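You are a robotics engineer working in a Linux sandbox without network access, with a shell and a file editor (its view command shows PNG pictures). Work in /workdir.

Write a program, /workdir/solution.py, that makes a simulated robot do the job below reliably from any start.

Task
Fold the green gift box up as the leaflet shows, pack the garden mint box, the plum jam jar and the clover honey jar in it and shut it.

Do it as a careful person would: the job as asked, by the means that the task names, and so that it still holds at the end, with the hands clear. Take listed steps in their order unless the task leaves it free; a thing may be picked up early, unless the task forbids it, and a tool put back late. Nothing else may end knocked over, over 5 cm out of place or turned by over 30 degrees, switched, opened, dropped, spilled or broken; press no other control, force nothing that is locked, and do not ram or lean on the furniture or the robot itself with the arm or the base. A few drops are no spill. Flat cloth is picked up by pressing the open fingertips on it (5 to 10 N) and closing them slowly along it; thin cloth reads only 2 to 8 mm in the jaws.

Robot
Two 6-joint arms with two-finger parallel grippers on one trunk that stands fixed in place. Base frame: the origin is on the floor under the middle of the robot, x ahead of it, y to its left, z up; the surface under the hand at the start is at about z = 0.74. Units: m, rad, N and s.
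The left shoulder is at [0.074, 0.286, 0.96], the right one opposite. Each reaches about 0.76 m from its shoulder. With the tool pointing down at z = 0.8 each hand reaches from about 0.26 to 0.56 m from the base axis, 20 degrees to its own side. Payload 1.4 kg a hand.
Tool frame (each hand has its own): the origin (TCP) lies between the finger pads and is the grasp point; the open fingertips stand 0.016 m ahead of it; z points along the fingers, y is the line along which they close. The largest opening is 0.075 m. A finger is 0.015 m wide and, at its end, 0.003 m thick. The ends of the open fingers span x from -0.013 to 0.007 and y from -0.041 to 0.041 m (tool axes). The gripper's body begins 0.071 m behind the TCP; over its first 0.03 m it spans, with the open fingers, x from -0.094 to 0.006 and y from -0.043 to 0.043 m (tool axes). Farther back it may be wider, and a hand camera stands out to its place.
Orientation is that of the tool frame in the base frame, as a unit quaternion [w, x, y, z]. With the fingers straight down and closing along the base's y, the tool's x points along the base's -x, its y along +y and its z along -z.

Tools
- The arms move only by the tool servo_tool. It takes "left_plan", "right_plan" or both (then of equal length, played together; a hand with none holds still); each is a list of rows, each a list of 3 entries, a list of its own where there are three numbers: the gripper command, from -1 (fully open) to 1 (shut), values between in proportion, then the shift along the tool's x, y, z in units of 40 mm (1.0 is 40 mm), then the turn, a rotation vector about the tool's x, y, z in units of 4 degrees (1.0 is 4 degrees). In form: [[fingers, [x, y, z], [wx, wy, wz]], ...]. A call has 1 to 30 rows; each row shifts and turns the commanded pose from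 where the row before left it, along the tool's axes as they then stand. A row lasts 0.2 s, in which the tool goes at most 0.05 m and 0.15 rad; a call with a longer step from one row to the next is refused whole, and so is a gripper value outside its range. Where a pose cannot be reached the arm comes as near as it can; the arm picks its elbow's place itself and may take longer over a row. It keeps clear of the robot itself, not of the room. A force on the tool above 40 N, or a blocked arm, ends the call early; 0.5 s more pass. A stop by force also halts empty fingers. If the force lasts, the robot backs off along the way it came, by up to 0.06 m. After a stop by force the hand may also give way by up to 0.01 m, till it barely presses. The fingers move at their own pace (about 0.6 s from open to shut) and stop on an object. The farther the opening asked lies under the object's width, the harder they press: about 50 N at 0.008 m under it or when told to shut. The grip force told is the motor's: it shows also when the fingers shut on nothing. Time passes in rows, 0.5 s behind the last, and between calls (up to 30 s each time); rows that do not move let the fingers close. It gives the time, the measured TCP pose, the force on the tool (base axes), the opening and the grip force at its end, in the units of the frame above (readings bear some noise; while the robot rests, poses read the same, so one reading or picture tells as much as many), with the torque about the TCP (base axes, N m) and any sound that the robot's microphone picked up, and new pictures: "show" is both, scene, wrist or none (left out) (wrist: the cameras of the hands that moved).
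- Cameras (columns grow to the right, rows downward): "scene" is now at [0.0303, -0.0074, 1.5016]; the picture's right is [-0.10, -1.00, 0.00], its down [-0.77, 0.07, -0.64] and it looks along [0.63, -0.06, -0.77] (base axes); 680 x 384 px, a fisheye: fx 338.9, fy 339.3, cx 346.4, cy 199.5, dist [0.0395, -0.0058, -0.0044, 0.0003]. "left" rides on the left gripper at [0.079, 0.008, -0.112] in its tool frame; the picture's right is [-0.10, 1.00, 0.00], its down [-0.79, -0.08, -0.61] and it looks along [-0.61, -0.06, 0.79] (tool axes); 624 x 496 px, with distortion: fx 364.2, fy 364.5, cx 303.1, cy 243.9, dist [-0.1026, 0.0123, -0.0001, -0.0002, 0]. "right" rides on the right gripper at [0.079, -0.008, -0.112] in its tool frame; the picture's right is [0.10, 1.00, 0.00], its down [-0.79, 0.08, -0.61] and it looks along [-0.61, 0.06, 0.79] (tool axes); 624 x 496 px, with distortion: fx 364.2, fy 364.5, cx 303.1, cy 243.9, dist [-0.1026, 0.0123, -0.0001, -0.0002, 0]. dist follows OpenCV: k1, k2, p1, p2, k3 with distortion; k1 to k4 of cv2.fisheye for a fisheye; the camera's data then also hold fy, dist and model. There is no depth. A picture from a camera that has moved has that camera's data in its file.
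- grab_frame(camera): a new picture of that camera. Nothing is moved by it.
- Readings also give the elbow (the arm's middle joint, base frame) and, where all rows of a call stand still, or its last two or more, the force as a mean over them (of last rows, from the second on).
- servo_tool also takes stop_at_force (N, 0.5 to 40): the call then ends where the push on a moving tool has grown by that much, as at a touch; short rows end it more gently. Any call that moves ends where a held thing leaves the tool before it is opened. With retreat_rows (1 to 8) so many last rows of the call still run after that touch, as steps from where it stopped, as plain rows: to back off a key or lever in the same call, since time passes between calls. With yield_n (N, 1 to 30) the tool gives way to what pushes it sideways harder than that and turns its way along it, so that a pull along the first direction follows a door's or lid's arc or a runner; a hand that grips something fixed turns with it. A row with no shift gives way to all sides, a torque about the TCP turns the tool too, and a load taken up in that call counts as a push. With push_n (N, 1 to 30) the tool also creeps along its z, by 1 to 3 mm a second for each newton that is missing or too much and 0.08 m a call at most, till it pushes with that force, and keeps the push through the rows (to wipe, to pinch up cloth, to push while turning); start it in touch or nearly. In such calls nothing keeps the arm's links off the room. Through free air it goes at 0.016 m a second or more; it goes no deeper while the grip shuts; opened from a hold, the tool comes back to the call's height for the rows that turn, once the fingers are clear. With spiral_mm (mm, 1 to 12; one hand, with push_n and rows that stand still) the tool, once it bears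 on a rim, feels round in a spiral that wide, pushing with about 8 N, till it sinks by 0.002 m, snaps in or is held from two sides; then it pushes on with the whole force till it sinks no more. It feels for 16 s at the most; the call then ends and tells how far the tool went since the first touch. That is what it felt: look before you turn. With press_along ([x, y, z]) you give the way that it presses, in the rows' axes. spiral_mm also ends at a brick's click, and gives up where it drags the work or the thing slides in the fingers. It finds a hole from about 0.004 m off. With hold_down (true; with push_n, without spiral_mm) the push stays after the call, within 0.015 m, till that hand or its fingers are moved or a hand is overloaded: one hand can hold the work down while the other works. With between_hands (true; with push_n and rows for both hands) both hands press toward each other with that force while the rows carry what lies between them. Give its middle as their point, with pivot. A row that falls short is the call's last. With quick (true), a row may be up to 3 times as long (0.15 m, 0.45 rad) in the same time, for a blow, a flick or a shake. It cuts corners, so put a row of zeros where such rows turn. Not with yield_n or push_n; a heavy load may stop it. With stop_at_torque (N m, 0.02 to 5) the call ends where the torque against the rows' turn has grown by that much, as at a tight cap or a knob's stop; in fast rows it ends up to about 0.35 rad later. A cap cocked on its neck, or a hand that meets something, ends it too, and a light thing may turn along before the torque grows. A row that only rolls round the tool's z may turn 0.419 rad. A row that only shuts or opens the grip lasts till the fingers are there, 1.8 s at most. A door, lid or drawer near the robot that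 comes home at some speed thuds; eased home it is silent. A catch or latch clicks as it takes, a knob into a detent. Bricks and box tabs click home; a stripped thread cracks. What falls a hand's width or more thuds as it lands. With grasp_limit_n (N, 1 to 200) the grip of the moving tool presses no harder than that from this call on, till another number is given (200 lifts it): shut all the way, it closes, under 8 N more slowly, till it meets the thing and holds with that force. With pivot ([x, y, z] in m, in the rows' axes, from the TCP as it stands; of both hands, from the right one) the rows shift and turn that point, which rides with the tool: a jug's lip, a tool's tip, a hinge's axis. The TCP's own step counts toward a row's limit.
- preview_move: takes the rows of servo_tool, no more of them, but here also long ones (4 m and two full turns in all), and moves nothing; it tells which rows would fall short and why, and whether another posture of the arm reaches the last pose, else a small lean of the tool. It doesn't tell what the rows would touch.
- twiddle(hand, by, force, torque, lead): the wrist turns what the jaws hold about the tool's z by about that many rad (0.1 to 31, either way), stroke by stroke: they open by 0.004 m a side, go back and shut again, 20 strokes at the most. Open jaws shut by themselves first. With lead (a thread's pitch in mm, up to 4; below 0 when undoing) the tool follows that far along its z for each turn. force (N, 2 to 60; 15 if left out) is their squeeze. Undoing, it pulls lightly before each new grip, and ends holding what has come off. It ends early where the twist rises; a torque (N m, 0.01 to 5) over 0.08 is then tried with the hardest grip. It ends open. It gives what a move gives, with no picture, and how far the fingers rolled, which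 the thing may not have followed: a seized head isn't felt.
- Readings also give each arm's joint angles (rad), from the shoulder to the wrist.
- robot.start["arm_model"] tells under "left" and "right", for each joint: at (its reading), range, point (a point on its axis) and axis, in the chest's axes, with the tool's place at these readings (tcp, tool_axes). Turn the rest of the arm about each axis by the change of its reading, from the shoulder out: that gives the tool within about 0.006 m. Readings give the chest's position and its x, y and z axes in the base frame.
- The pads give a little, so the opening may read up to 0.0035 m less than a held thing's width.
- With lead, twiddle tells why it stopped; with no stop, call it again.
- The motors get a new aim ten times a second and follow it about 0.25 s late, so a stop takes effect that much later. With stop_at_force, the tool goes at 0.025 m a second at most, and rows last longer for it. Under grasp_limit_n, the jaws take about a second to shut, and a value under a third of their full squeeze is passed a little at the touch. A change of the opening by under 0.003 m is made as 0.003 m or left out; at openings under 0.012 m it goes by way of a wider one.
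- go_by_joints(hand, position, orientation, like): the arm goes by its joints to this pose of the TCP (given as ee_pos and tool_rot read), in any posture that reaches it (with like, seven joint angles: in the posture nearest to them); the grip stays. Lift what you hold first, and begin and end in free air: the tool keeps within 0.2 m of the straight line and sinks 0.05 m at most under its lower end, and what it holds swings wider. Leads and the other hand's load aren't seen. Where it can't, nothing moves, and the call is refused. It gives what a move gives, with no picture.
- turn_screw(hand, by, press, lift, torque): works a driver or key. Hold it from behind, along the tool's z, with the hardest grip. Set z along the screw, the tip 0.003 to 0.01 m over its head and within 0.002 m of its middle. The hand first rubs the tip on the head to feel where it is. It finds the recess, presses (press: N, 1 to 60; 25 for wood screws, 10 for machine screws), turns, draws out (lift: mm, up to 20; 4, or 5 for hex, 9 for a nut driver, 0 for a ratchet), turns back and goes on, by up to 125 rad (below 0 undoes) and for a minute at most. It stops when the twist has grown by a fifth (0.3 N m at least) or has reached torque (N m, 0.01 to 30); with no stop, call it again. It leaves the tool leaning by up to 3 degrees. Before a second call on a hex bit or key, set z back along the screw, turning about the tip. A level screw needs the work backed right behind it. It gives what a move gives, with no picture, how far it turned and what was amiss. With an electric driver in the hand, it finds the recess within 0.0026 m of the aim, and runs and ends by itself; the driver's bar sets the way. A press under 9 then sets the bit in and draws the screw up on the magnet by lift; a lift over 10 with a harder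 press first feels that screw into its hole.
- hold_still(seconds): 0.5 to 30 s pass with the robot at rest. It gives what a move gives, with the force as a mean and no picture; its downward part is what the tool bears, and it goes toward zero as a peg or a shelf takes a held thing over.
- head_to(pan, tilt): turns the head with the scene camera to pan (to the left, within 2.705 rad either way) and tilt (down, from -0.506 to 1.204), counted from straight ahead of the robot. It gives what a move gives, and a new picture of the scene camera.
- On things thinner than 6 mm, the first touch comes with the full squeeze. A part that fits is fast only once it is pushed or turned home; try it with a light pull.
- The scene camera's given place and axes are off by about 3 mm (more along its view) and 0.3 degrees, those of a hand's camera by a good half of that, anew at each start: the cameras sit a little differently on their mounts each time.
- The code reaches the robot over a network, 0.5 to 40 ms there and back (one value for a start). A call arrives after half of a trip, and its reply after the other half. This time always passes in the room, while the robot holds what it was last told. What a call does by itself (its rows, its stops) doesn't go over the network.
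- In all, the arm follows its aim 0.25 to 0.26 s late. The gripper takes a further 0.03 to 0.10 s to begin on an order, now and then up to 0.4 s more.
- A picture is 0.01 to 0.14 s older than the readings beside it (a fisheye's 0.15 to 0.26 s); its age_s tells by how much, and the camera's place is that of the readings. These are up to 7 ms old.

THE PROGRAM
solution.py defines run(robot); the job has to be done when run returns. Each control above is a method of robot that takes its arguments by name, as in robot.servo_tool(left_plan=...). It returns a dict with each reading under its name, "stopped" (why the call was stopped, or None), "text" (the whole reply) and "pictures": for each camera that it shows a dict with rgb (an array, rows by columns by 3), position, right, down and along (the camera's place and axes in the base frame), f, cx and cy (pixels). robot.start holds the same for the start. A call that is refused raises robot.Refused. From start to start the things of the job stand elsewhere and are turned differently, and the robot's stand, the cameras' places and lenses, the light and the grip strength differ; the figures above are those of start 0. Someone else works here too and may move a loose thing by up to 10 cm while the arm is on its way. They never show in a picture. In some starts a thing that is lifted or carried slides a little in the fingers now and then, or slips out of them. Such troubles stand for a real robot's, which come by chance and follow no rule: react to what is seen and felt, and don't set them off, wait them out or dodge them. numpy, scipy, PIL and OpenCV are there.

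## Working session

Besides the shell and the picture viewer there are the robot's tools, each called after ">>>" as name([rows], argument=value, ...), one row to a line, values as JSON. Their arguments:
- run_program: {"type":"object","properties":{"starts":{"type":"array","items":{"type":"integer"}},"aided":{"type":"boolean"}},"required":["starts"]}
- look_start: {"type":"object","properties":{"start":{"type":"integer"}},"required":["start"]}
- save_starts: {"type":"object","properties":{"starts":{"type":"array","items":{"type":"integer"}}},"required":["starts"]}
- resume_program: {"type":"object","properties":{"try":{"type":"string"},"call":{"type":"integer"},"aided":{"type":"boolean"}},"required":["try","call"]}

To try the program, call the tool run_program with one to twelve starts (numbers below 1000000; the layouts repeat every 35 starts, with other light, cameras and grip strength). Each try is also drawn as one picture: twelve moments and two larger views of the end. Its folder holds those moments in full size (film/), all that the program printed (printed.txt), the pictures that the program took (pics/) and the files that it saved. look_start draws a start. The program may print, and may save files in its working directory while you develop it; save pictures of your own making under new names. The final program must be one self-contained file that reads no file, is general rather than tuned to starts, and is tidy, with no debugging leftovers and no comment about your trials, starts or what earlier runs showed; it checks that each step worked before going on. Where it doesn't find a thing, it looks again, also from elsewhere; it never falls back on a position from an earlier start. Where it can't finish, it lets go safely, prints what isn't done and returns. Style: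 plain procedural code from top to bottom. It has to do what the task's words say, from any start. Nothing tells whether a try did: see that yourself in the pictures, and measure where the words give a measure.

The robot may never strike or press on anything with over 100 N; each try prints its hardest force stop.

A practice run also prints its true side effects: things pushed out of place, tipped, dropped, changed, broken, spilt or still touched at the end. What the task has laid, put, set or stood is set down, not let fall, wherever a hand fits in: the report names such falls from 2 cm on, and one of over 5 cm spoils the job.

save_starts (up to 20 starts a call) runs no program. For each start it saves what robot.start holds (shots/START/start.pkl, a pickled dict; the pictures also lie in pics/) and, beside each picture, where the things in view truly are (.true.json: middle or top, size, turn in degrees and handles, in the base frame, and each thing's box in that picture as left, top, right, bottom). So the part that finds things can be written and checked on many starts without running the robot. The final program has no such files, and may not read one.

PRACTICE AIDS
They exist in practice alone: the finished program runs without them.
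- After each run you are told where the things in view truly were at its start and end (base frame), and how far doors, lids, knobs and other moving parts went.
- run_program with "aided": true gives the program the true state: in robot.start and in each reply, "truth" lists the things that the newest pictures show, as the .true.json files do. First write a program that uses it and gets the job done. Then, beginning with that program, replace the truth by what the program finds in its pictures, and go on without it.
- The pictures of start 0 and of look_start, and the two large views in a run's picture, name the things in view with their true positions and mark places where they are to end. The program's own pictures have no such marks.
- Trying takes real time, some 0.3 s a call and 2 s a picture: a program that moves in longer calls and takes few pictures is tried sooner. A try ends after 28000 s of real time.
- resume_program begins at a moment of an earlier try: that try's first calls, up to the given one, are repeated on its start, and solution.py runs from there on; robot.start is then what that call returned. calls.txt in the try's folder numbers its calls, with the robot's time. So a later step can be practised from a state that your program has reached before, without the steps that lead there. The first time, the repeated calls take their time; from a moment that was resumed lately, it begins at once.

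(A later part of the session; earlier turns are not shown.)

```bash
cd /workdir/dev && cat fold.py
```

```text
# ---------------------------------------------------------------- holding and carrying
def other(h):
    return 'left' if h == 'right' else 'right'
def own(h, R):
    """an orientation meant for the right side of the box, as the hand h needs it on its own side"""
    return R if h == 'right' else np.diag([-1, 1, 1]) @ R @ np.diag([1, -1, 1])
def across(h, v):
    return vec(*v) * [-SIDE[h], 1, 1]
def sided(h, p, R, width, force=NONE):
    return pose(across(h, p), own(h, R), width, across(h, force))
def finger(h, p, R, width, which, force=NONE):
    """like sided, but p is the straight edge of one fingertip, the one on the side 'which'"""
    return sided(h, vec(*p) - R @ [7, np.sign(R[:, 1] @ which) * width / 2, 0], R, width, force)
def stand_by(h, width=0):
    keys = [sided(h, p, hand(-25, -25, lean), width) for p in ((215, 15, 135), (215, -40, 135), (215, 70, 135)) for lean in (15, 35)]
    travel(h, max(keys, key=lambda key: min(0, margin_at(h, key))))
def withdraw(h):
    """eases off, lets go, and backs the hand out along its fingers and upward"""
    p, R = ease_off(h)
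    width = min(75, S[h]['width'] + 20) if S[h]['width'] > 1 else 0
    move(h, [(p, R, width, NONE)], rest=3, grasp_limit_n=200)
    back = -R[:, 2] * 0.06
    back[0] = max(back[0], min(0, 0.2 - np.min(p[0] + HULL @ R[0])))
    for place in (p + back / 2 + UP * 0.005, p + back, p + back + UP * np.clip(TABLE + 0.15 - p[2] - back[2], 0, 0.1)):
        if margin_at(h, (place, R)) > -0.05:
            move(h, [(place, R, width, NONE)], speed=70)
def persist(step, *arguments, hands=SIDE, creases=()):
    """does a step; after a mishap these hands back off, the box and these creases are measured afresh, and the step is begun anew"""
    for tries_left in (2, 1, 0):
        try:
            return step(*arguments)
        except RuntimeError as trouble:
            if not tries_left:
                raise
            print('Trying again, as', trouble)
            for h in SIDE:
                if h not in hands:
                    move(h, [S[h]['aim']])
            for h in hands:
                withdraw(h)
                if S['bent']:
                    stand_by(h, 40)
                else:
                    park(h)
            look(*hands, anew=creases)
def hold_base(h, p, R, newtons):
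    """shut fingertips hold the base down"""
    travel(h, sided(h, vec(*p, 100) - R[:, 2] * [40, 40, 0], R, 0))
    look(h)
    move(h, [sided(h, (*p, 16), R, 0)])
    settle(h, 2.5)
    move(h, [sided(h, (*p, 3), R, 0, -3 * UP)], speed=30)
    bear(h, newtons)
def brace(h, x, y):
    """the holding hand adds this push along the table"""
    p, R, w, F = S[h]['aim']
    move(h, [(p, R, w, box_frame()[1] @ vec(x, y, F[2]))], rest=0)
def let_go(h, width=30, height=0.09):
    p, R, w, F = S[h]['aim']
    move(h, [(p, R, w, NONE)], rest=0)
    if width:
        move(h, [(p, R, width, NONE)], rest=2, grasp_limit_n=200)
    move(h, [(p + UP * 0.03, R, width, NONE), (p + UP * height - R[:, 2] * [0.04, 0.04, 0], R, width, NONE)])
def carry(h, goal):
    """slides the box, which this hand grips by a wall, to that place on the table"""
    for _ in range(3):
        look()
        way = goal - KNOWN[:3]
        if np.abs(way / [0.007, 0.012, 0.05]).max() < 1:
            return
        (_, _, w, F), (p, R), origin = S[h]['aim'], tip(h), box_frame()[0]
        p[2] = S[h]['aim'][0][2]
        keys = [(origin + [*way[:2] * t, 0.004] + rz(way[2] * t) @ (p - origin), rz(way[2] * t) @ R, w, NONE) for t in np.linspace(0, 1, 5)]
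        move(h, keys, speed=60)
        settle(h, 3, 2)
        move(h, [(keys[-1][0] - UP * 0.004, keys[-1][1], w, F)], speed=60)
        KNOWN[:3] = goal
    look()
    check(np.abs((goal - KNOWN[:3]) / [0.02, 0.03, 0.15]).max() < 1, 'the box does not follow the hand')

# ---------------------------------------------------------------- bending the creases of the flat blank
def springs_back_to(most):
    return 0.66 * most - 12
def pinch(name, at, most, wanted):
    """one fingertip holds the card down at a crease while the other lifts the panel by its edge, till it stays that far up"""
    h, camera, leans, squeeze = ('right', 0, (38,), 12) if name == 'front' else ('left', -90, (0, 8, 16, 24, 32), 9)
    _, _, out, outline = PANELS[name]
    o = vec(cos(out), sin(out), 0)
    length = np.max((np.array(outline) - at) @ o[:2])
    start = length + 12
    def key(R, d, degrees, z=3, gap=start, width=start, press=0):
        T = turn([-o[1], o[0], 0], -degrees)
        return pose(vec(*at, z) - o * d + T @ (o * gap / 2 + UP * 7 * max(0, -R[2, 0])), T @ R, width, -UP * press)
    above = easiest(h, [[key(hand(camera, camera, lean), 5, a, z) for a, z in ((-3, 70), (-3, 3), (most, 3))] for lean in leans])[0]
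    R, likely = turn([-o[1], o[0], 0], -3) @ box_frame()[1].T @ above[1], angle(name)
    travel(h, above)
    for _ in range(6):
        look(h, expect={name: likely})
        raised = max(0, angle(name))
        if raised > wanted:
            return
        tilt = next((a for a in range(most, 38, -3) if margin_at(h, key(R, 5, a)) > 0.12), 38)
        move(h, [key(R, 5, -3, 45), key(R, 5, -3, 14)])
        settle(h)
        move(h, [key(R, 5, -3, press=4)], speed=30)
        press = bear(h, 12 + squeeze)
        d = start / 2 - (local(tip(h)[0]) - vec(*at, 0)) @ o
        move(h, [key(R, d, -3, gap=length * cos(raised) + d, width=0, press=press)], rest=5, grasp_limit_n=squeeze + 5)
        gap = S[h]['width'] + 2
        if gap > 0.7 * length:
            move(h, [key(R, d, a, gap=gap - 2 * sin(a), width=0, press=press) for a in np.linspace(2, tilt, 10)], speed=60, rest=2, grasp_limit_n=squeeze)
            move(h, [key(R, d, a, gap=gap, width=0, press=press) for a in np.linspace(tilt, tilt * 0.6, 4)], speed=80, rest=0)
            move(h, [key(R, d, tilt * 0.6, press=press / 2)], rest=2, grasp_limit_n=200)
            move(h, [key(R, d, tilt * 0.4, 15), key(R, d, 0, 20), key(R, d, 0, 80)])
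            likely = springs_back_to(raised + tilt)
        else:
            move(h, [key(R, d, -3, 6), key(R, d, 0, 80)], grasp_limit_n=200)
    raise RuntimeError('the %s does not stay bent' % name)
def fold_back_ear(side):
    """the left hand raises a back ear, takes it by its faces and bends it over till it stays upright"""
    h, name, most = 'left', side + ' back ear', 148
    pinch(name, across(side, (94.9, 86, 0))[:2], 58, 32)
    def key(degrees, r, width, press=0):
        R = turn([0, -SIDE[side], 0], 90 - degrees) @ hand(-90, -90, 41)
        return pose(across(side, (94.9 + r * cos(degrees), 97, 1.5 + r * sin(degrees))), R, width, -UP * press)
    for _ in range(3):
        first = np.clip(angle(name) + 10, 50, 90)
        travel(h, key(first + 8, 100, 40))
        move(h, [key(first, 65, 40)])
        settle(h)
        move(h, [key(first, 28, 30)], speed=60)
        move(h, [key(first, 28, 0)], rest=5, grasp_limit_n=30)
        move(h, [key(a, 28, 0, 7) for a in np.linspace(first + 4, most, 8)], speed=90)
        wait(5)
        move(h, [key(a, 28, 0, 5) for a in (120, 92)])
        move(h, [key(90, 30, 30)], rest=2, grasp_limit_n=200)
        move(h, [key(90, 110, 50)])
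        look(h, expect={name: 86})
        if angle(name) > 79:
            return
        most = min(162, most + 8)
    check(angle(name) > 72, 'the %s does not stay up' % name)
def bend_flaps():
    stand_by('left', 72)
    for name, at, tilt, wanted in (('right inner', (168.2, 0), 55, 13), ('left inner', (-168.2, 0), 55, 13), ('left wing', (-87.1, 190), 52, 11)):
        persist(pinch, name, at, tilt, wanted, hands=['left'], creases=[[name]])
def fold_back_ears():
    for side in ('right', 'left'):
        persist(fold_back_ear, side, hands=['left'], creases=[[side + ' back ear']])
    stand_by('left', 75)

# ---------------------------------------------------------------- front wall and front ears
def behind(wall, x, degrees, r):
    """a point on the outer face of the front (-1) or back (+1) wall"""
    return vec(x, wall * (59 + r * cos(degrees) + 1.5 * sin(degrees)), 1.5 + r * sin(degrees) - 1.5 * cos(degrees))
def spring(wall, degrees, r):
    """the push that the crease of that wall takes"""
    return vec(0, -wall * sin(degrees), cos(degrees)) * (100 + 1.6 * degrees) / r
def on_front(degrees, push=1, shift=NONE):
    """the right hand astride the front wall: its outer finger rides on the wall's edge, and later pushes on its face"""
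    r, width, lean, below, more = (np.interp(degrees, (21, 35, 50, 65, 85, 100, 120, 135, 156), values) for values in (
        (62.6, 62.6, 62.6, 62.6, 62.6, 47, 47, 49, 50), (75, 75, 75, 75, 60, 45, 40, 32, 24), (4, 6, 9, 13, 17, 22, 26, 28, 28),
        (17, 17, 18, 18, 17, 0, 0, 0, 0), (0, 0, 0, 0, 0, 1, 1, 1.3, 1.7)))
    force = spring(-1, degrees, 52) * more if more else vec(0, 3.7, 1.3 * (30 < degrees < 60))
    return finger('right', behind(-1, -14, degrees, r) - UP * below + shift, turn([1, 0, 0], lean) @ hand(0, 0, 43), width, [0, -1, 0], force * push)
def raise_front():
    h, most = 'right', 148
    stand_by(h, 72)
    pinch('front', (60, -59), 50, 29)
    stand_by(h, 75)
    stand_by('left')
    hold_base('left', (79, 32), hand(-12, -12, 37), 27)
    for _ in range(3):
        first = angle('front')
        travel(h, on_front(first, 0, (0, -7, 80)))
        look(h)
        move(h, [on_front(first, 0, (0, -7, 0))])
        settle(h)
        brace('left', 0, -3)
        move(h, [on_front(a) for a in (first, 35, 50, 65, 85) if a >= first], speed=50)
        move(h, [on_front(a) for a in (100, 120, 135, most)], speed=70)
        settle(h, 2, 3)
        wait(10)
        truth() #DEV
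        brace('left', 0, 0)
        move(h, [on_front(120, 0, (0, -3, 0)), on_front(100, 0, (0, -5, 0)), on_front(85, 0, (0, -12, 0)), on_front(85, 0, (0, -12, 60))])
        look(h, expect={'front': 89, 'left front ear': -28, 'right front ear': -28})
        if not 72 < angle('front') < 85:
            break
        most = min(160, most + 5)
    check(angle('front') > 81, 'the front wall does not stay up')
    stand_by(h)
    let_go('left', 0)
    stand_by('left')
def grip_front(h):
    def key(r, width, press=0):
        return sided(h, behind(-1, 58, angle('front'), r) + [0, 1.5, 0], turn([1, 0, 0], 90 - angle('front')) @ hand(0, 0, 32), width, -UP * press)
    travel(h, key(115, 40))
    look(h)
    move(h, [key(38, 36)])
    settle(h)
    move(h, [key(38, 0)], rest=5, grasp_limit_n=25)
    check(1 < S[h]['width'] < 8, 'the front wall is not in the %s hand' % h)
    believe({'front': 86})
    move(h, [key(38, 0, 14)])
def fold_front_ear(h):
    """shut fingertips sweep the ear in, while the other hand holds the front wall"""
    name, most = h + ' front ear', 148
    grip_front(other(h))
    carry(other(h), workplace(-60 if h == 'right' else -68))
    def key(degrees, r=38, push=1, gap=0, lift=0):
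        along, normal = vec(cos(degrees), sin(degrees), 0), vec(sin(degrees), -cos(degrees), 0)
        p = turn([1, 0, 0], 4) @ (vec(94.9, 0, 24 + lift) + along * r + normal * (6 + gap)) + [0, -59, 1.5]
        return sided(h, p, hand(-12, -8, 36), 0, -normal * 100 / r * push)
    for _ in range(3):
        first = angle(name)
        travel(h, key(first, 45, 0, 24, 70))
        move(h, [key(first, 38, 0, 20)], rest=0)
        move(h, [key(a) for a in np.linspace(first, most, 11)], speed=70)
        settle(h, 2.5, 2)
        wait(8)
        truth() #DEV
        move(h, [key(a, push=0) for a in (125, 105, 85, 65)] + [key(55, 50, 0, 25, 25), key(40, 50, 0, 25, 80)])
        look(h, expect={name: 88})
        if angle(name) > 81:
            break
        most = min(162, most + 8)
    check(angle(name) > 79, 'the %s does not stay in' % name)
    stand_by(h, 40)
    if h == 'left':
        carry('right', workplace(-46))
    let_go(other(h))
    stand_by(other(h))
def fold_front():
    persist(raise_front, creases=[['front'], ['left front ear'], ['right front ear']])
def fold_front_ears():
    for h in ('right', 'left'):
        persist(fold_front_ear, h, creases=[['front'], [h + ' front ear']])

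# ---------------------------------------------------------------- back wall and side walls
def on_lid(degrees, x, width, dip=0, above=0, push=0, press=0, pitch=None):
    """the left hand at the lid's side, its lower finger at the outer face of the lid or its wing"""
    pitch = np.interp(degrees, (20, 37, 50, 65, 77), (-20, 2, 11, 19, 22)) if pitch is None else pitch
    R = turn([1, 0, 0], degrees - 90) @ turn(UP, -dip) @ hand(0, 0, 90 - pitch)
    inward = vec(0, -sin(degrees), cos(degrees))
    p = behind(1, x, degrees, 121) + inward * (above + 1.5 * (width == 0))
    return finger('left', p, R, width, -inward, spring(1, degrees, 121) * push - UP * press)
def on_wing_root(degrees, width=0, push=1):
    dip = np.interp(degrees, (0, 24, 50, 77), (28, 25, 14, 6))
    return on_lid(degrees, 102, width, dip, 15 * np.tan(np.radians(dip)), push)
def hold_lid(degrees):
    """the left hand, which has the lid by its side, tips it up to that angle and bears down on it"""
    move('left', [on_lid(degrees, 2.6 - local(tip('left')[0])[0], 0, press=4)], speed=60)
    settle('left', 2.5)
def grip_wing():
    """the left hand's lower finger goes under the raised wing, and the jaws take it"""
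    h = 'left'
    look(h, expect={'left wing': angle('left wing')})
    back, dip = max(0, angle('back')), np.clip(angle('left wing') + 6, 28, 42)
    def low(x, above, press=0):
        return on_lid(back, x, 40, dip, above, press=press)
    move(h, [low(165, 9)])
    settle(h, 2.5)
    move(h, [low(160, 3, 3), low(125, 3, 2)], speed=40, rest=0)
    move(h, [low(102, 7)], speed=40)
    settle(h, 3)
    move(h, [low(102, 8)[:2] + (8, NONE), on_wing_root(back + 1, push=0)], speed=60, rest=4, grasp_limit_n=30)
    return S[h]['width'] > 1
def raise_back():
    """the left hand lifts the lid by its wing, which brings the back wall up, and takes hold of the lid"""
    h = 'left'
    hold_base('right', (-5, 30), hand(0, -30, 36), 16)
    for _ in range(3):
        travel(h, on_lid(max(0, angle('back')), 175, 40, 28, 80))
        if grip_wing():
            first = angle('back')
            move(h, [on_wing_root(max(a, first), push=push) for a, push in ((4, 2), (14, 2), (22, 1))], speed=70)
            settle(h, 3)
            move(h, [on_wing_root(max(a, first)) for a in (22, 30, 37, 50, 65, 77, 90)], speed=60, grasp_limit_n=8)
            settle(h, 3)
            move(h, [on_wing_root(a, push=0) for a in (77, 56)], speed=60)
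            look(expect={'back': 54, 'left wing': 8})
            move(h, [on_wing_root(56, 22, 0)], rest=2)
            move(h, [on_lid(56, 73, 22, 11)], speed=50)
            settle(h, 3)
            move(h, [on_lid(a, 73, 22, dip, push=0.5) for a, dip in ((66, 6), (77, 2))], speed=60)
            move(h, [on_lid(77, 73, 0, push=0.5)], rest=5, grasp_limit_n=30)
            look(expect={'back': 72, 'lid': 5, 'left wing': 3})
            if S[h]['width'] > 1 and angle('back') > 62:
                let_go('right', 0, 0.11)
                stand_by('right')
                hold_lid(77)
                carry(h, workplace(-46))
                return
        release_lid()
        look(h, expect={'back': 25, 'left wing': 25})
    raise RuntimeError('the back wall does not come up')
def on_inner(outer, inner, r):
    """a point on the outside of the right inner wall, and the direction into it"""
    top = max(0, min(inner / 2, inner - 22))
    R, t = folded({'right outer': outer, 'right top': top, 'right inner': inner - top})['right inner']
    return R @ [168.2 + r, 20, 0] + t, R[:, 2]
def at_side(h, p, lean, width, force=NONE, pitch=30, which=-1):
    return finger(h, p, turn([0, 1, 0], lean) @ hand(-90, -90, pitch), width, [which, 0, 0], force)
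def raise_outer(h):
    """the jaws take the inner wall by its faces and lift the outer wall with it, which breaks that crease in"""
    def key(outer, inner, width, force=NONE, shift=NONE):
        slope = max(58, outer + inner)
        p = np.maximum(on_inner(outer, inner, 60.3)[0] - 20 * vec(cos(slope), 0.7, sin(slope)), (0, 0, 7))
        return at_side(h, p + shift, 90 - slope, width, force, 33, 1)
    outer, inner = max(0, angle(h + ' outer')), angle(h + ' inner')
    travel(h, key(outer, inner, 40, shift=(26, 0, 70)))
    look(h)
    move(h, [key(outer, inner, 40, shift=(24, 0, 2))])
    settle(h)
    steep = max(inner, 60 - outer)
    move(h, [key(outer, inner, 40)] + [key(outer, a, 40, (-2.5, 0, 0)) for a in np.linspace(inner, steep, 4)], speed=50)
    move(h, [key(outer, steep, 14, (-2, 0, -1))], speed=40)
    settle(h, 2.5, 2)
    truth() #DEV
    move(h, [key(outer, steep, 0, (-2, 0, 0))], rest=5, grasp_limit_n=40)
    check(1 < S[h]['width'] < 8, 'the %s inner wall is not in the hand' % h)
    move(h, [key(o, i, 0, (-4, 0, 1 - o / 25)) for o, i in ((14, 66), (30, 68), (48, 56), (62, 42), (76, 30)) if o > outer], speed=50)
    wait(2)
    truth() #DEV
    move(h, [key(60, 34, 0), key(43, 36, 0)], speed=60)
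    move(h, [key(43, 36, 30, shift=(15, 0, 0))], speed=50, rest=2, grasp_limit_n=200)
    move(h, [key(43, 36, 30, shift=shift) for shift in ((20, -8, 42), (95, -8, 42))])
    look(h, expect={h + ' outer': 44, h + ' inner': 30})
    check(angle(h + ' outer') > 25, 'the %s outer wall does not stay up' % h)
def roll_side(h):
    """one finger rolls the inner wall over the ears, while the other keeps the outer wall upright"""
    def push(outer, inner, lean, width, gap=0):
        p, n = on_inner(outer, inner, 43)
        return at_side(h, p - (3 + gap) * n, lean, width, NONE if gap else 3.3 * n if outer < 90 else (-1, 0, -3.3), np.interp(inner, (35, 150), (44, 50)))
    outer, inner = angle(h + ' outer'), angle(h + ' inner')
    travel(h, push(outer, inner, 32, 60, 55))
    move(h, [push(outer, inner, 32, 60, 10)])
    settle(h)
    stations = [(o, max(i, inner), *more) for o, i, *more in ((55, 40, 32, 60), (72, 48, 32, 60), (88, 62, 30, 60), (90, 86, 24, 59)) if o > min(outer, 89)]
    move(h, [push(outer, inner, 32, 60)] + [push(*station) for station in stations], speed=50, grasp_limit_n=15)
    look(expect={h + ' outer': 84, h + ' inner': 84})
    check(angle(h + ' outer') > 68, 'the %s outer wall does not come up' % h)
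    if h == 'right':
        hold_lid(101)
        look(expect={'back': 88, 'lid': 10})
    move(h, [push(90, 110, 14, 54), push(90, 130, 6, 42), push(90, 150, 0, 30)], speed=50, grasp_limit_n=15)
    believe({h + ' front ear': 90, h + ' back ear': 90, h + ' outer': 90, h + ' inner': 150})
    check(tip(h)[0][2] - S[h]['aim'][0][2] < 0.014, 'the %s inner wall does not go down' % h)
def latch_side(h):
    """the palm presses the double wall down while the jaws line its tabs up with the slots, till they click"""
    def clamp(width, press, z=16, rest=3, grip=200):
        move(h, [at_side(h, (95 - width / 2, 20, z), 0, width, -UP * press, 50)], speed=40, rest=rest, grasp_limit_n=grip)
    look()
    S[h]['contact'], S['clicks'] = vec(0.007, 0, -0.083), 0
    clamp(0, 0, 34, 5)
    check(5 < S[h]['width'] < 14, 'the %s wall is not between the jaws' % h)
    clamp(34, 0, 34, 1)
    clamp(34, 6)
    light = bear(h, 9)
    for _ in range(4):
        check(local(tip(h)[0])[2] < 36, 'the hand does not sit down on the %s wall' % h)
        clamp(34, light)
        hard = bear(h, 30)
        clamp(34, hard, rest=15)
        clamp(34, light - 3, rest=1)
        clamp(0, light - 3, rest=5)
        clamp(0, hard - 6, rest=2)
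        hard = bear(h, 30)
        for width, grip, rest in ((0, 12, 2), (0, 5, 12), (16, 30, 8)):
            clamp(width, hard, rest=rest, grip=grip)
        if S['clicks'] > 1:
            break
    move(h, [at_side(h, (84, 20, 28), 0, 24, pitch=50)], speed=30, rest=2, grasp_limit_n=200)
    S[h]['contact'] = NONE
    move(h, [at_side(h, (80, 0, 90), 0, 30, pitch=40), at_side(h, (175, -12, 105), 0, 30, pitch=35)])
    check(S['clicks'], 'the %s tabs have not clicked' % h)
    S['locked'] |= {h + ' ' + part for part in ('outer', 'top', 'inner', 'front ear', 'back ear')}
    believe(dict.fromkeys(S['locked'], 90))
    S['bent'] -= S['locked']
def lid_point(x, lid, s, off=0):
    return vec(x, 60 - s * sin(lid) + off * cos(lid), 64.5 + s * cos(lid) + off * sin(lid))
def on_wing(h, degrees, gap=0, push=1, d=32, face=1):
    """shut fingertips behind (face 1) or before (face -1) the upright lid's wing"""
    along, normal = vec(cos(degrees), -sin(degrees), 0), vec(sin(degrees), cos(degrees), 0) * face
    toward = np.interp(degrees, (0, 40, 140), (-12, -22, -90))
    R = hand(toward, toward, np.interp(degrees, (0, 140), (42, 56)))
    return sided(h, lid_point(87.1, angle('lid'), 52) + along * d + normal * (5 + gap), R, 0, -normal * 3.5 * push)
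def bend_wing_back():
    """the left wing is pushed back, out of the way of the rising inner wall"""
    h, name = 'left', 'left wing'
    for most in (-24, -34, -44):
        first = angle(name)
        if first < -2:
            return
        travel(h, on_wing(h, first, 22, 0, 90, -1))
        move(h, [on_wing(h, first, 18, 0, 34, -1)])
        settle(h, 2.5)
        move(h, [on_wing(h, a, 0, 1, 34, -1) for a in np.linspace(first, most, 4)], speed=50, rest=8)
        truth() #DEV
        move(h, [on_wing(h, 0, 15, 0, d, -1) for d in (34, 90)])
        look(h, expect={'lid': 0, name: -6})
    check(angle(name) < 2, 'the left wing stays in the way')
def fold_side(h):
    if h == 'left':
        bend_wing_back()
        brace('right', -3, 0)
    if angle(h + ' outer') < 25:
        raise_outer(h)
    roll_side(h)
    if h == 'left':
        brace('right', 0, 0)
    latch_side(h)
def grip_side(h, y=-12, pitch=30, press=12):
    travel(h, at_side(h, (75, y - 20, 110), 0, 40, pitch=pitch))
    look(h)
    move(h, [at_side(h, (76, y, 32), 0, 38, pitch=pitch)])
    settle(h)
    move(h, [at_side(h, (95, y, 32), 0, 0, pitch=pitch)], rest=5, grasp_limit_n=30)
    check(5 < S[h]['width'] < 15, 'the %s wall is not in the hand' % h)
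    move(h, [at_side(h, (95, y, 32), 0, 0, -press * UP, pitch)])
def release_side(h):
    move(h, [(*S[h]['aim'][:3], NONE)], rest=0)
    move(h, [(*S[h]['aim'][:2], 30, NONE)], rest=2, grasp_limit_n=200)
    move(h, [pose(local(S[h]['aim'][0]) + across(h, shift), box_frame()[1].T @ S[h]['aim'][1], 30) for shift in ((0, -12, 45), (90, -25, 75))])
def release_lid():
    move('left', [(*S['left']['aim'][:2], 50, NONE)], rest=3, grasp_limit_n=200)
    degrees = angle('back')
    move('left', [on_lid(degrees + 6, 165, 50, 28 * cos(degrees), pitch=np.interp(degrees, (0, 80), (-20, 52)))])
    stand_by('left')
def fold_back_and_right():
    if np.abs((workplace(-46) - KNOWN[:3]) / [0.02, 0.03, 0.15]).max() > 1:
        grip_front('right')
        carry('right', workplace(-46))
        let_go('right')
    raise_back()
    persist(fold_side, 'right', hands=['right'], creases=[['right outer', 'right inner']])
    stand_by('right', 40)
    release_lid()
    look('left', expect={'back': 88, 'lid': 0, 'left wing': 8})
def fold_left():
    grip_side('right', press=20)
    carry('right', vec(0.41, 0.17, np.radians(-88)))
    if 'left top' not in S['locked']:
        persist(fold_side, 'left', hands=['left'], creases=[['left outer', 'left inner']])
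        stand_by('left')
    carry('right', vec(0.4, 0.12, np.radians(-82)))
    release_side('right')
def fold_right_side():
    persist(fold_back_and_right, creases=[['back'], ['left wing'], ['right outer', 'right inner']])
def fold_left_side():
    persist(fold_left, creases=[['left outer', 'left inner']])
```

```bash
cd /workdir/dev && cat items.py dbg.py stages.py mk sub.py
```

```text
# ---------------------------------------------------------------- finding the gifts
def ramp(values, low, high):
    return np.clip((values - low) / (high - low), 0, 1)
def lid_pattern(x, y):
    """a disc that stands out on each of four sides"""
    r = np.hypot(x, y)
    lid = (share(r < 21) + share((r > 15) & (r < 21))) / 2
    return [lid - share((r > 23) & (r < 31) & (x * cos(a) + y * sin(a) > 0.6 * r)) for a in range(0, 360, 90)]
def mint_pattern(x, y):
    """a leaf on one half of the top, and the other half brighter and white"""
    leaf, top = np.hypot(x - 18, y + 2.5), (np.abs(x) < 35) & (np.abs(y) < 22.5)
    white, around = top & (x < 0), (np.abs(x + 17.5) < 23) & (np.abs(y) < 28)
    return [share(leaf < 9) - share(top & (leaf > 14) & (leaf < 26)), share(white) - (share(around & ~white) + share(top & ~white)) / 2, share(white)]
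def mint_looks(green, yellow, light):
    leaf = ramp(2 * green + yellow, 0.1, 0.6) * ramp(green, 0.15, 0.28) * ramp(light, 0.42, 0.32)
    return [2 * leaf, 5 * np.clip(light, 0.05, 0.6), (yellow < -0.05) * (np.abs(green - 0.2) < 0.15)]
def plum_looks(green, yellow, light):
    return [ramp(-green - yellow, 0.15, 0.65) * (green < -0.05)] * 4
def honey_looks(green, yellow, light):
    return [ramp(light + yellow - green, -0.22, 0.4) * ramp(green, -0.1, -0.03)] * 4
# height at which it is sought (mm), its looks from how much greener, yellower and lighter than the table a place is, pattern, turns, least score
LOOKS = {'garden mint box': (26, mint_looks, mint_pattern, range(0, 360, 8), 0.5),
         'plum jam jar': (34, plum_looks, lid_pattern, [0], 0.3),
         'clover honey jar': (34, honey_looks, lid_pattern, [0], 0.17)}
def find_item(name, view, near=vec(0.45, -0.18), span=0.3, packed=False):
    """gives the place of the item's foot and its turn, or None"""
    height, looks, pattern, turns, least = LOOKS[name]
    if not view['wood'].any():
        return None
    centre, wood = vec(*near[:2], TABLE + 0.004 + height / 1000), np.log(np.median(view['rgb'][view['wood'] > 0], 0) + 8)
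    for cell in (0.003, 0.001):
        cells = int((span + 0.045) / cell)
        colours, known = from_above(view, centre, cells, cell)
        red, green, blue = colours - wood[:, None, None]
        card = cv2.dilate(cv2.erode(np.uint8(green - red > 0.4), np.ones([int(0.024 / cell)] * 2)), np.ones([int(0.03 / cell)] * 2))
        known &= (np.maximum(red, green) > -0.7) & (green - red < 0.55) & (card == 0)
        known &= (np.abs(local(level_grid(centre, cells, cell))[..., :2]) < [104, 66]).all(2) == packed
        maps = [image * known for image in looks(green - red, green - blue, green)]
        centre, yaw, score = best_match(maps, pattern, 54, centre, cell, turns, int(0.045 / cell))
        span, turns = 0.006, np.arange(yaw - 8, yaw + 9, 2) if len(turns) > 1 else turns
    S['score'] = score #DEV
    return (centre - UP * height / 1000, yaw) if score > max(least, 0.35 * packed) else None

# ---------------------------------------------------------------- packing the gifts
# place in the box, leans of the hand that the box allows, fingertips above the foot and beyond the middle, nudge toward the back wall (mm), squeeze
GRASPS = {'garden mint box': ((36, 7), (36, 24), 13, 6, 0, 14),
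          'plum jam jar': ((-17, 22), (50,), 24, 7, 18, 30),
          'clover honey jar': ((-44, -12), (32,), 22, 5, 0, 30)}
def azimuths_at(p):
    """the ways that the right hand's camera may face at this place, the easiest first"""
    return np.degrees(np.arctan2(*(shoulder('right') - p)[1::-1])) + np.array(sorted(range(-120, 121, 15), key=abs))
def clear_of_box(p, R):
    hull = local(p + HULL @ R.T)[:, :2]
    return (np.abs(hull) > [125, 90]).any(1).all() and (np.abs(hull - [115, 55]) > 40).any(1).all()
def grasp_for(name, foot, yaw):
    """for taking the item: the fingertips' place, the hand's orientation, azimuth and lean, and how far beyond the middle it grips"""
    (_, y), leans, up, farthest, _, _ = GRASPS[name]
    choices = []
    for lean in (*leans, 12, 0, -12, -24):
        clear_of_lid = 50 - 92 * cos(lean) + 66 * sin(lean)
        beyond = min(farthest, clear_of_lid - y) if lean in leans else 0
        for azimuth in (yaw, yaw + 180) if name == 'garden mint box' else azimuths_at(foot):
            p, R = foot + vec(-cos(azimuth) * beyond, -sin(azimuth) * beyond, up) / 1000, hand(azimuth, azimuth, lean)
            if clear_of_box(p, R):
                choices.append([(p, R, azimuth, lean, beyond), (p + UP * 0.06, R)])
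    check(choices, 'the %s stands too near the box' % name)
    return max(choices, key=lambda keys: ease('right', keys) + 0.04 * (keys[0][3] in leans))[0]
def look_closely(name, foot, yaw):
    """the right hand's camera looks for the item around that place"""
    azimuth = grasp_for(name, foot, yaw)[2]
    turns = [hand(azimuth, azimuth, lean) for lean in (10, 20, 30, 40, 50, 0, -12)]
    travel('right', easiest('right', [[(foot + UP * 0.034 - R[:, 2] * 0.09 + UP * 0.03 * abs(R[2, 0]), R, 75, NONE)] for R in turns])[0])
    return find_item(name, snap('right'), foot, 0.1)
def seek(name):
    """finds the item outside the box from the head, also turned aside, and then from near by"""
    for pan in (-0.1, -0.7, 0.3):
        park('right')
        read(S['robot'].head_to(pan=pan, tilt=1.0))
        wait(0.5)
        found = find_item(name, snap('scene'))
        read(S['robot'].head_to(pan=0.1, tilt=1.0))
        for _ in range(3):
            before, found = found, found and look_closely(name, *found)
            if found and np.linalg.norm(found[0] - before[0]) < 0.017:
                return (found[0] + before[0]) / 2, found[1]
    return None
def free_spot(height, lean):
    """a pose over the bare table at which the hand can set its item down and take it up again leaning more"""
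    centre = vec(0.4, -0.2, TABLE)
    room = cv2.distanceTransform(np.uint8(wooden(*from_above(snap('scene'), centre, 60, 0.004)[0])), cv2.DIST_L2, 3) * 0.004
    inner = np.s_[40:81:4, 20:93:4]
    spots = level_grid(centre, 60, 0.004)[inner][room[inner] > 0.058]
    choices = [[(p + UP * (height + lift), hand(azimuth, azimuth, degrees)) for lift, degrees in ((0, lean), (0.06, lean), (0, 30))]
               for p in sorted(spots, key=lambda p: np.linalg.norm(p - centre)) for azimuth in azimuths_at(p)[::2]]
    choices = [keys for keys in choices if all(clear_of_box(*key) for key in keys)]
    check(choices, 'there is no free spot on the table')
    return easiest('right', choices)[0]
def set_down(p, R, nudge=NONE):
    """lowers the held item till it stands; tells whether the fingertips came down to that place"""
    h = 'right'
    move(h, [(p + UP * 0.047, R, 0, NONE)], speed=90)
    settle(h)
    move(h, [(p + UP * 0.014, R, 0, NONE), (p + UP * 0.011 + nudge, R, 0, NONE), (p + nudge, R, 0, -3 * UP)], speed=40, rest=2)
    if S[h]['force'][2] < 3:
        bear(h, 6)
    return tip(h)[0][2] - p[2] < 0.017
def release_item():
    h = 'right'
    p, R = ease_off(h)
    move(h, [(p, R, S[h]['width'] + 9, NONE)], rest=2, grasp_limit_n=200)
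    move(h, [(p + UP * height - R[:, 2] * [back, back, 0], R, None, NONE) for height, back in ((0.028, 0.008), (0.088, 0.025))])
def move_item(name, foot, yaw):
    """stands the item in the box, or on a free spot if the hand had to take it otherwise than the box allows; tells whether it is in the box"""
    h, ((x, y), leans, _, _, nudge, squeeze) = 'right', GRASPS[name]
    p, R, _, lean, beyond = grasp_for(name, foot, yaw)
    move(h, [(p + UP * 0.04, R, 70, NONE)])
    settle(h)
    move(h, [(p, R, 70, NONE)], speed=60)
    settle(h)
    check(np.linalg.norm(tip(h)[0] - p) < 0.012, 'something is in the way at the %s' % name)
    move(h, [(p, R, 0, NONE)], rest=5, grasp_limit_n=squeeze)
    check(35 < S[h]['width'] < 53, 'the %s is not in the hand' % name)
    p, y = tip(h)[0], y + beyond
    def over(x, y, height):
        return pose((x, y, (p[2] - foot[2]) * 1000 + 2 + height), hand(-90, -90, lean), 0)
    def bring(*keys):
        move(h, keys, speed=110)
        check(S[h]['width'] > 30, 'the %s has slipped out' % name)
    try:
        bring((p + UP * 0.055, R, 0, NONE))
        if lean in leans:
            bring(over(155, -15, 85), over(x, y - 4, 85))
            stands = any(set_down(*over(x, y + shift, 0)[:2], world((0, nudge, 0)) - world(NONE)) for shift in (0, -7, 7))
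        else:
            spot, turned = free_spot(p[2] - foot[2], lean)
            bring((spot + UP * 0.065, turned, 0, NONE))
            stands = set_down(spot, turned)
        check(stands, 'the %s finds no room' % name)
    except RuntimeError:
        if S[h]['width'] > 30:
            here, turned = ease_off(h)
            move(h, [(vec(*here[:2], p[2] + 0.09), turned, 0, NONE), (p + UP * 0.09, R, 0, NONE)])
            set_down(p, R)
            release_item()
        raise
    release_item()
    if lean in leans:
        move(h, [over(170, -20, 90)[:2] + (None, NONE)])
    return lean in leans
def pack(name):
    set_in = False
    for _ in range(3):
        look()
        found = not set_in and seek(name)
        if not found:
            break
        look()
        set_in = move_item(name, *found)
    park('right')
    view = look()[0]
    check(find_item(name, view, world(NONE), 0.075, packed=True) or set_in and not find_item(name, view), 'the %s is not in the box' % name)
def pack_all():
    park('left')
    for name in GRASPS:
        persist(pack, name, hands=['right'])
    stand_by('left')

# ======== development only
import pickle, sys, traceback
np.set_printoptions(suppress=True,linewidth=200)
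TN={'front wall':'front','back wall':'back','lid':'lid','tuck flap':'tuck'}
for _s in SIDE: TN.update({_s+' front ear':_s+' front ear',_s+' back ear':_s+' back ear',_s+' outer wall':_s+' outer',_s+' wall top':_s+' top',_s+' inner wall':_s+' inner',_s+' lid wing':_s+' wing'})
AB={n:''.join(w[0] for w in n.split()) if ' ' in n else {'front':'F','back':'B'}.get(n,n) for n in NAMES}
TRUE={}
class Log:
    def __init__(s, robot):
        s.r = robot; s.start = robot.start; s.Refused = robot.Refused; s.log = []; s.n = 0
        s.keep('start', {}, robot.start)
    def keep(s, name, kw, r):
        d = {k: v for k, v in r.items() if k != 'pictures'}
        d['pictures'] = {c: {k: (v if k != 'rgb' else cv2.imencode('.jpg', v[:, :, ::-1], [1, 97])[1]) for k, v in p.items()} for c, p in (r.get('pictures') or {}).items()}
        d['known']=KNOWN.copy(); d['at']=caller()
        s.log.append((s.n, name, kw, d))
        if d['pictures']:
          for t in r.get('truth',[]):
            k=t['name'].replace('green gift box','').strip()
            if k in TN: TRUE[TN[k]]=t['now']
            else: TRUE[k or 'box']=t
    def __getattr__(s, name):
        def f(**kw):
            s.n += 1
            r = getattr(s.r, name)(**kw)
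            s.keep(name, kw, r)
            for l in r.get('text','').split('\n'):
                if 'lick' in l or 'ound' in l or 'thud' in l or 'out of reach' in l: print('! #%d'%s.n,caller(),l[:150])
            if r.get('stopped'): print('! #%d'%s.n,caller(),'STOP',str(r['stopped'])[:110])
            return r
        return f
def caller():
    f=sys._getframe(); out=[]
    while f:
        n=f.f_code.co_name
        if f.f_globals is globals() and n[0]!='<' and n not in('caller','f','keep','send','move','move_both','travel','settle','bear','look','snap','wrapped','run','where','truth','wait','__init__','after_look','check'): out.append('%s:%d'%(n,f.f_lineno-f.f_code.co_firstlineno))
        f=f.f_back
    return out[0] if out else ''
def where(h,t=''):
    p,R=tip(h); Q=box_frame()[1]
    print('   m #%d'%S['robot'].n,caller(),t,h[0],local(p).round(1),'err',((p-S[h]['aim'][0])@Q*1000).round(),'F',(S[h]['force']@Q).round(),'w',round(S[h]['width'],1),S[h]['grip'])
def state(): return ' '.join('%s=%.0f'%(AB[k],v) for k,v in TRUE.items() if k in AB and abs(v)>1.5)
def truth(*cams):
    for c in ('scene',*cams): S['robot'].grab_frame(camera=c)
    b=TRUE.get('box'); print('  T #%d'%S['robot'].n,caller(),b and (b['centre'],b['yaw'],b['tilt']),state())
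def wrap(name,after):
    f=globals()[name]
    def wrapped(*a,**k):
        try: r=f(*a,**k)
        except RuntimeError as e:
            if name=='look': after(None,*a,**k)
            raise
        after(r,*a,**k); return r
    globals()[name]=wrapped
def after_look(views,*hands,expect={},anew=()):
    if anew: expect=[k for g in anew for k in g]
    b=TRUE.get('box'); e=''
    if b: e='err %.0f %.0f %.0f'%(*(KNOWN[:2]-b['centre'][:2])*1000,np.degrees(KNOWN[2])-b['yaw'])+(' TILT %d'%b['tilt'] if b['tilt']>1 else '')
    print('L #%d'%S['robot'].n,caller(),'%.0f %.0f %.0f'%(KNOWN[0]*1000,KNOWN[1]*1000,np.degrees(KNOWN[2])),e,views and ','.join('%d/%d'%(v['agree'],v['belied']) for v in views),' '.join('%s %.0f(%.0f)'%(AB[k],angle(k),TRUE.get(k,-99)) for k in expect),'|',state())
wrap('look',after_look)
wrap('move',lambda r,h,*a,**k:where(h)); wrap('move_both',lambda r,*a,**k:[where(h) for h in SIDE]); wrap('settle',lambda r,h,*a,**k:where(h,'settled')); wrap('bear',lambda r,h,*a,**k:where(h,'bear %.0f'%r))
wrap('find_tray',lambda r,v,*a:print('tray',v and v['camera'],r,[TRUE.get('preserves tray',{}).get(k) for k in('centre','yaw')])); wrap('survey_table',lambda r:print('table',np.round(r,3)))
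def after_cal(r,h,n):
    e=KNOWN[SLOT[h]]; print('cal',h[0],(e[6:9]*1000).round(),np.degrees(e[12:18]).round(1),'scene',(KNOWN[SLOT['scene']][:3]*1000).round(1),np.degrees(KNOWN[SLOT['scene']][3:]).round(2))
wrap('calibrate',after_cal)
def after_item(r,name,view,near=0,span=0,packed=False):
    t=TRUE.get(name,{}); c=t.get('centre',[0,0,0])
    print('item #%d'%S['robot'].n,name[:5],view['camera'][0],'%.2f'%S.get('score',0),r and ('err',((r[0]-c)[:2]*1000).round(),round((r[1]-t.get('yaw',0)+180)%360-180) if 'mint' in name else ''),'true',local(c).round() if packed else c,t.get('tilt'))
wrap('find_item',after_item)
def mark(name):
    S.setdefault('marks',{})[name]=pickle.dumps(({k:v for k,v in S.items() if k not in('robot','reply','marks')},KNOWN,DOUBT,TRUE))
    print('MARK',name,S['robot'].n)
def run(robot):
    robot=Log(robot)
    if 'RESUME' in globals() and len(robot.start.get('pictures',{}))<3: S.update(robot=robot,left={},right={},bent=set(),locked=set(),clicks=0); read(robot.start)
    else: begin(robot)
    first=0
    if 'RESUME' in globals():
        for name,st in RESUME.items():
            s,k,d,t=pickle.loads(st)
            if np.abs(s['left']['q']-S['left']['q']).max()+np.abs(s['right']['q']-S['right']['q']).max()<0.01:
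                S.update(s); S.setdefault('clicks',0); S.setdefault('locked',set()); KNOWN[:]=k; DOUBT[:]=d; TRUE.update(t); first=[n for n,_ in STAGES].index(name[0])+1
    old=sys.stdout; sys.stdout=open('out.txt','w')
    try:
        for name,f in STAGES[first:]:
            f(); mark(name)
            if name==LAST: break
    except Exception: traceback.print_exc(file=sys.stdout); print(traceback.format_exc().split('\n')[-2][:150],file=old)
    finally:
        pickle.dump(robot.log,open('log.pkl','wb')); pickle.dump(S.get('marks',{}),open('marks.pkl','wb')); sys.stdout.close(); sys.stdout=old
STAGES=[('lay',lay_out),('flaps',bend_flaps),('ears',fold_back_ears),('front',fold_front),('fears',fold_front_ears),('right',fold_right_side),('left',fold_left_side),('pack',pack_all),('wings',fold_wings),('lid',close_lid),('tidy',tidy_up)]
#!/usr/bin/env python3
# mk LASTSTAGE [MARK RUN...]
import sys,os,glob,pickle,re
os.chdir('/workdir/dev')
src=''.join(open(f).read() for f in ['arm.py','vis.py','see.py','table.py','fold.py','items.py','lid.py','dbg.py','stages.py'] if os.path.exists(f))
src+='\nLAST=%r\n'%sys.argv[1]
if len(sys.argv)>2:
    R={}
    for pat in sys.argv[3:]:
      for run in sorted(glob.glob('/workdir/runs/'+pat+'*')):
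        m=re.findall(r'MARK %s (\d+)'%sys.argv[2],open(run+'/out.txt').read())
        if not m: continue
        n=int(m[-1])+int(open(run+'/calls.txt').read().strip().split('\n')[-1].split()[0])-pickle.load(open(run+'/log.pkl','rb'))[-1][0]
        R[sys.argv[2],run]=pickle.load(open(run+'/marks.pkl','rb'))[sys.argv[2]]
        print('resume',os.path.basename(run),n)
    src+='\nRESUME=%r\n'%R
open('/workdir/solution.py','w').write(src); compile(src,'s','exec')
def sub(f,a,b,n=1):
    s=open(f).read(); assert s.count(a)>=1,(f,a); open(f,'w').write(s.replace(a,b) if n==0 else s.replace(a,b,n))
def between(f,a,b,new):
    s=open(f).read(); i=s.index(a); j=s.index(b,i+1) if b else len(s); open(f,'w').write(s[:i]+new+s[j:])
```

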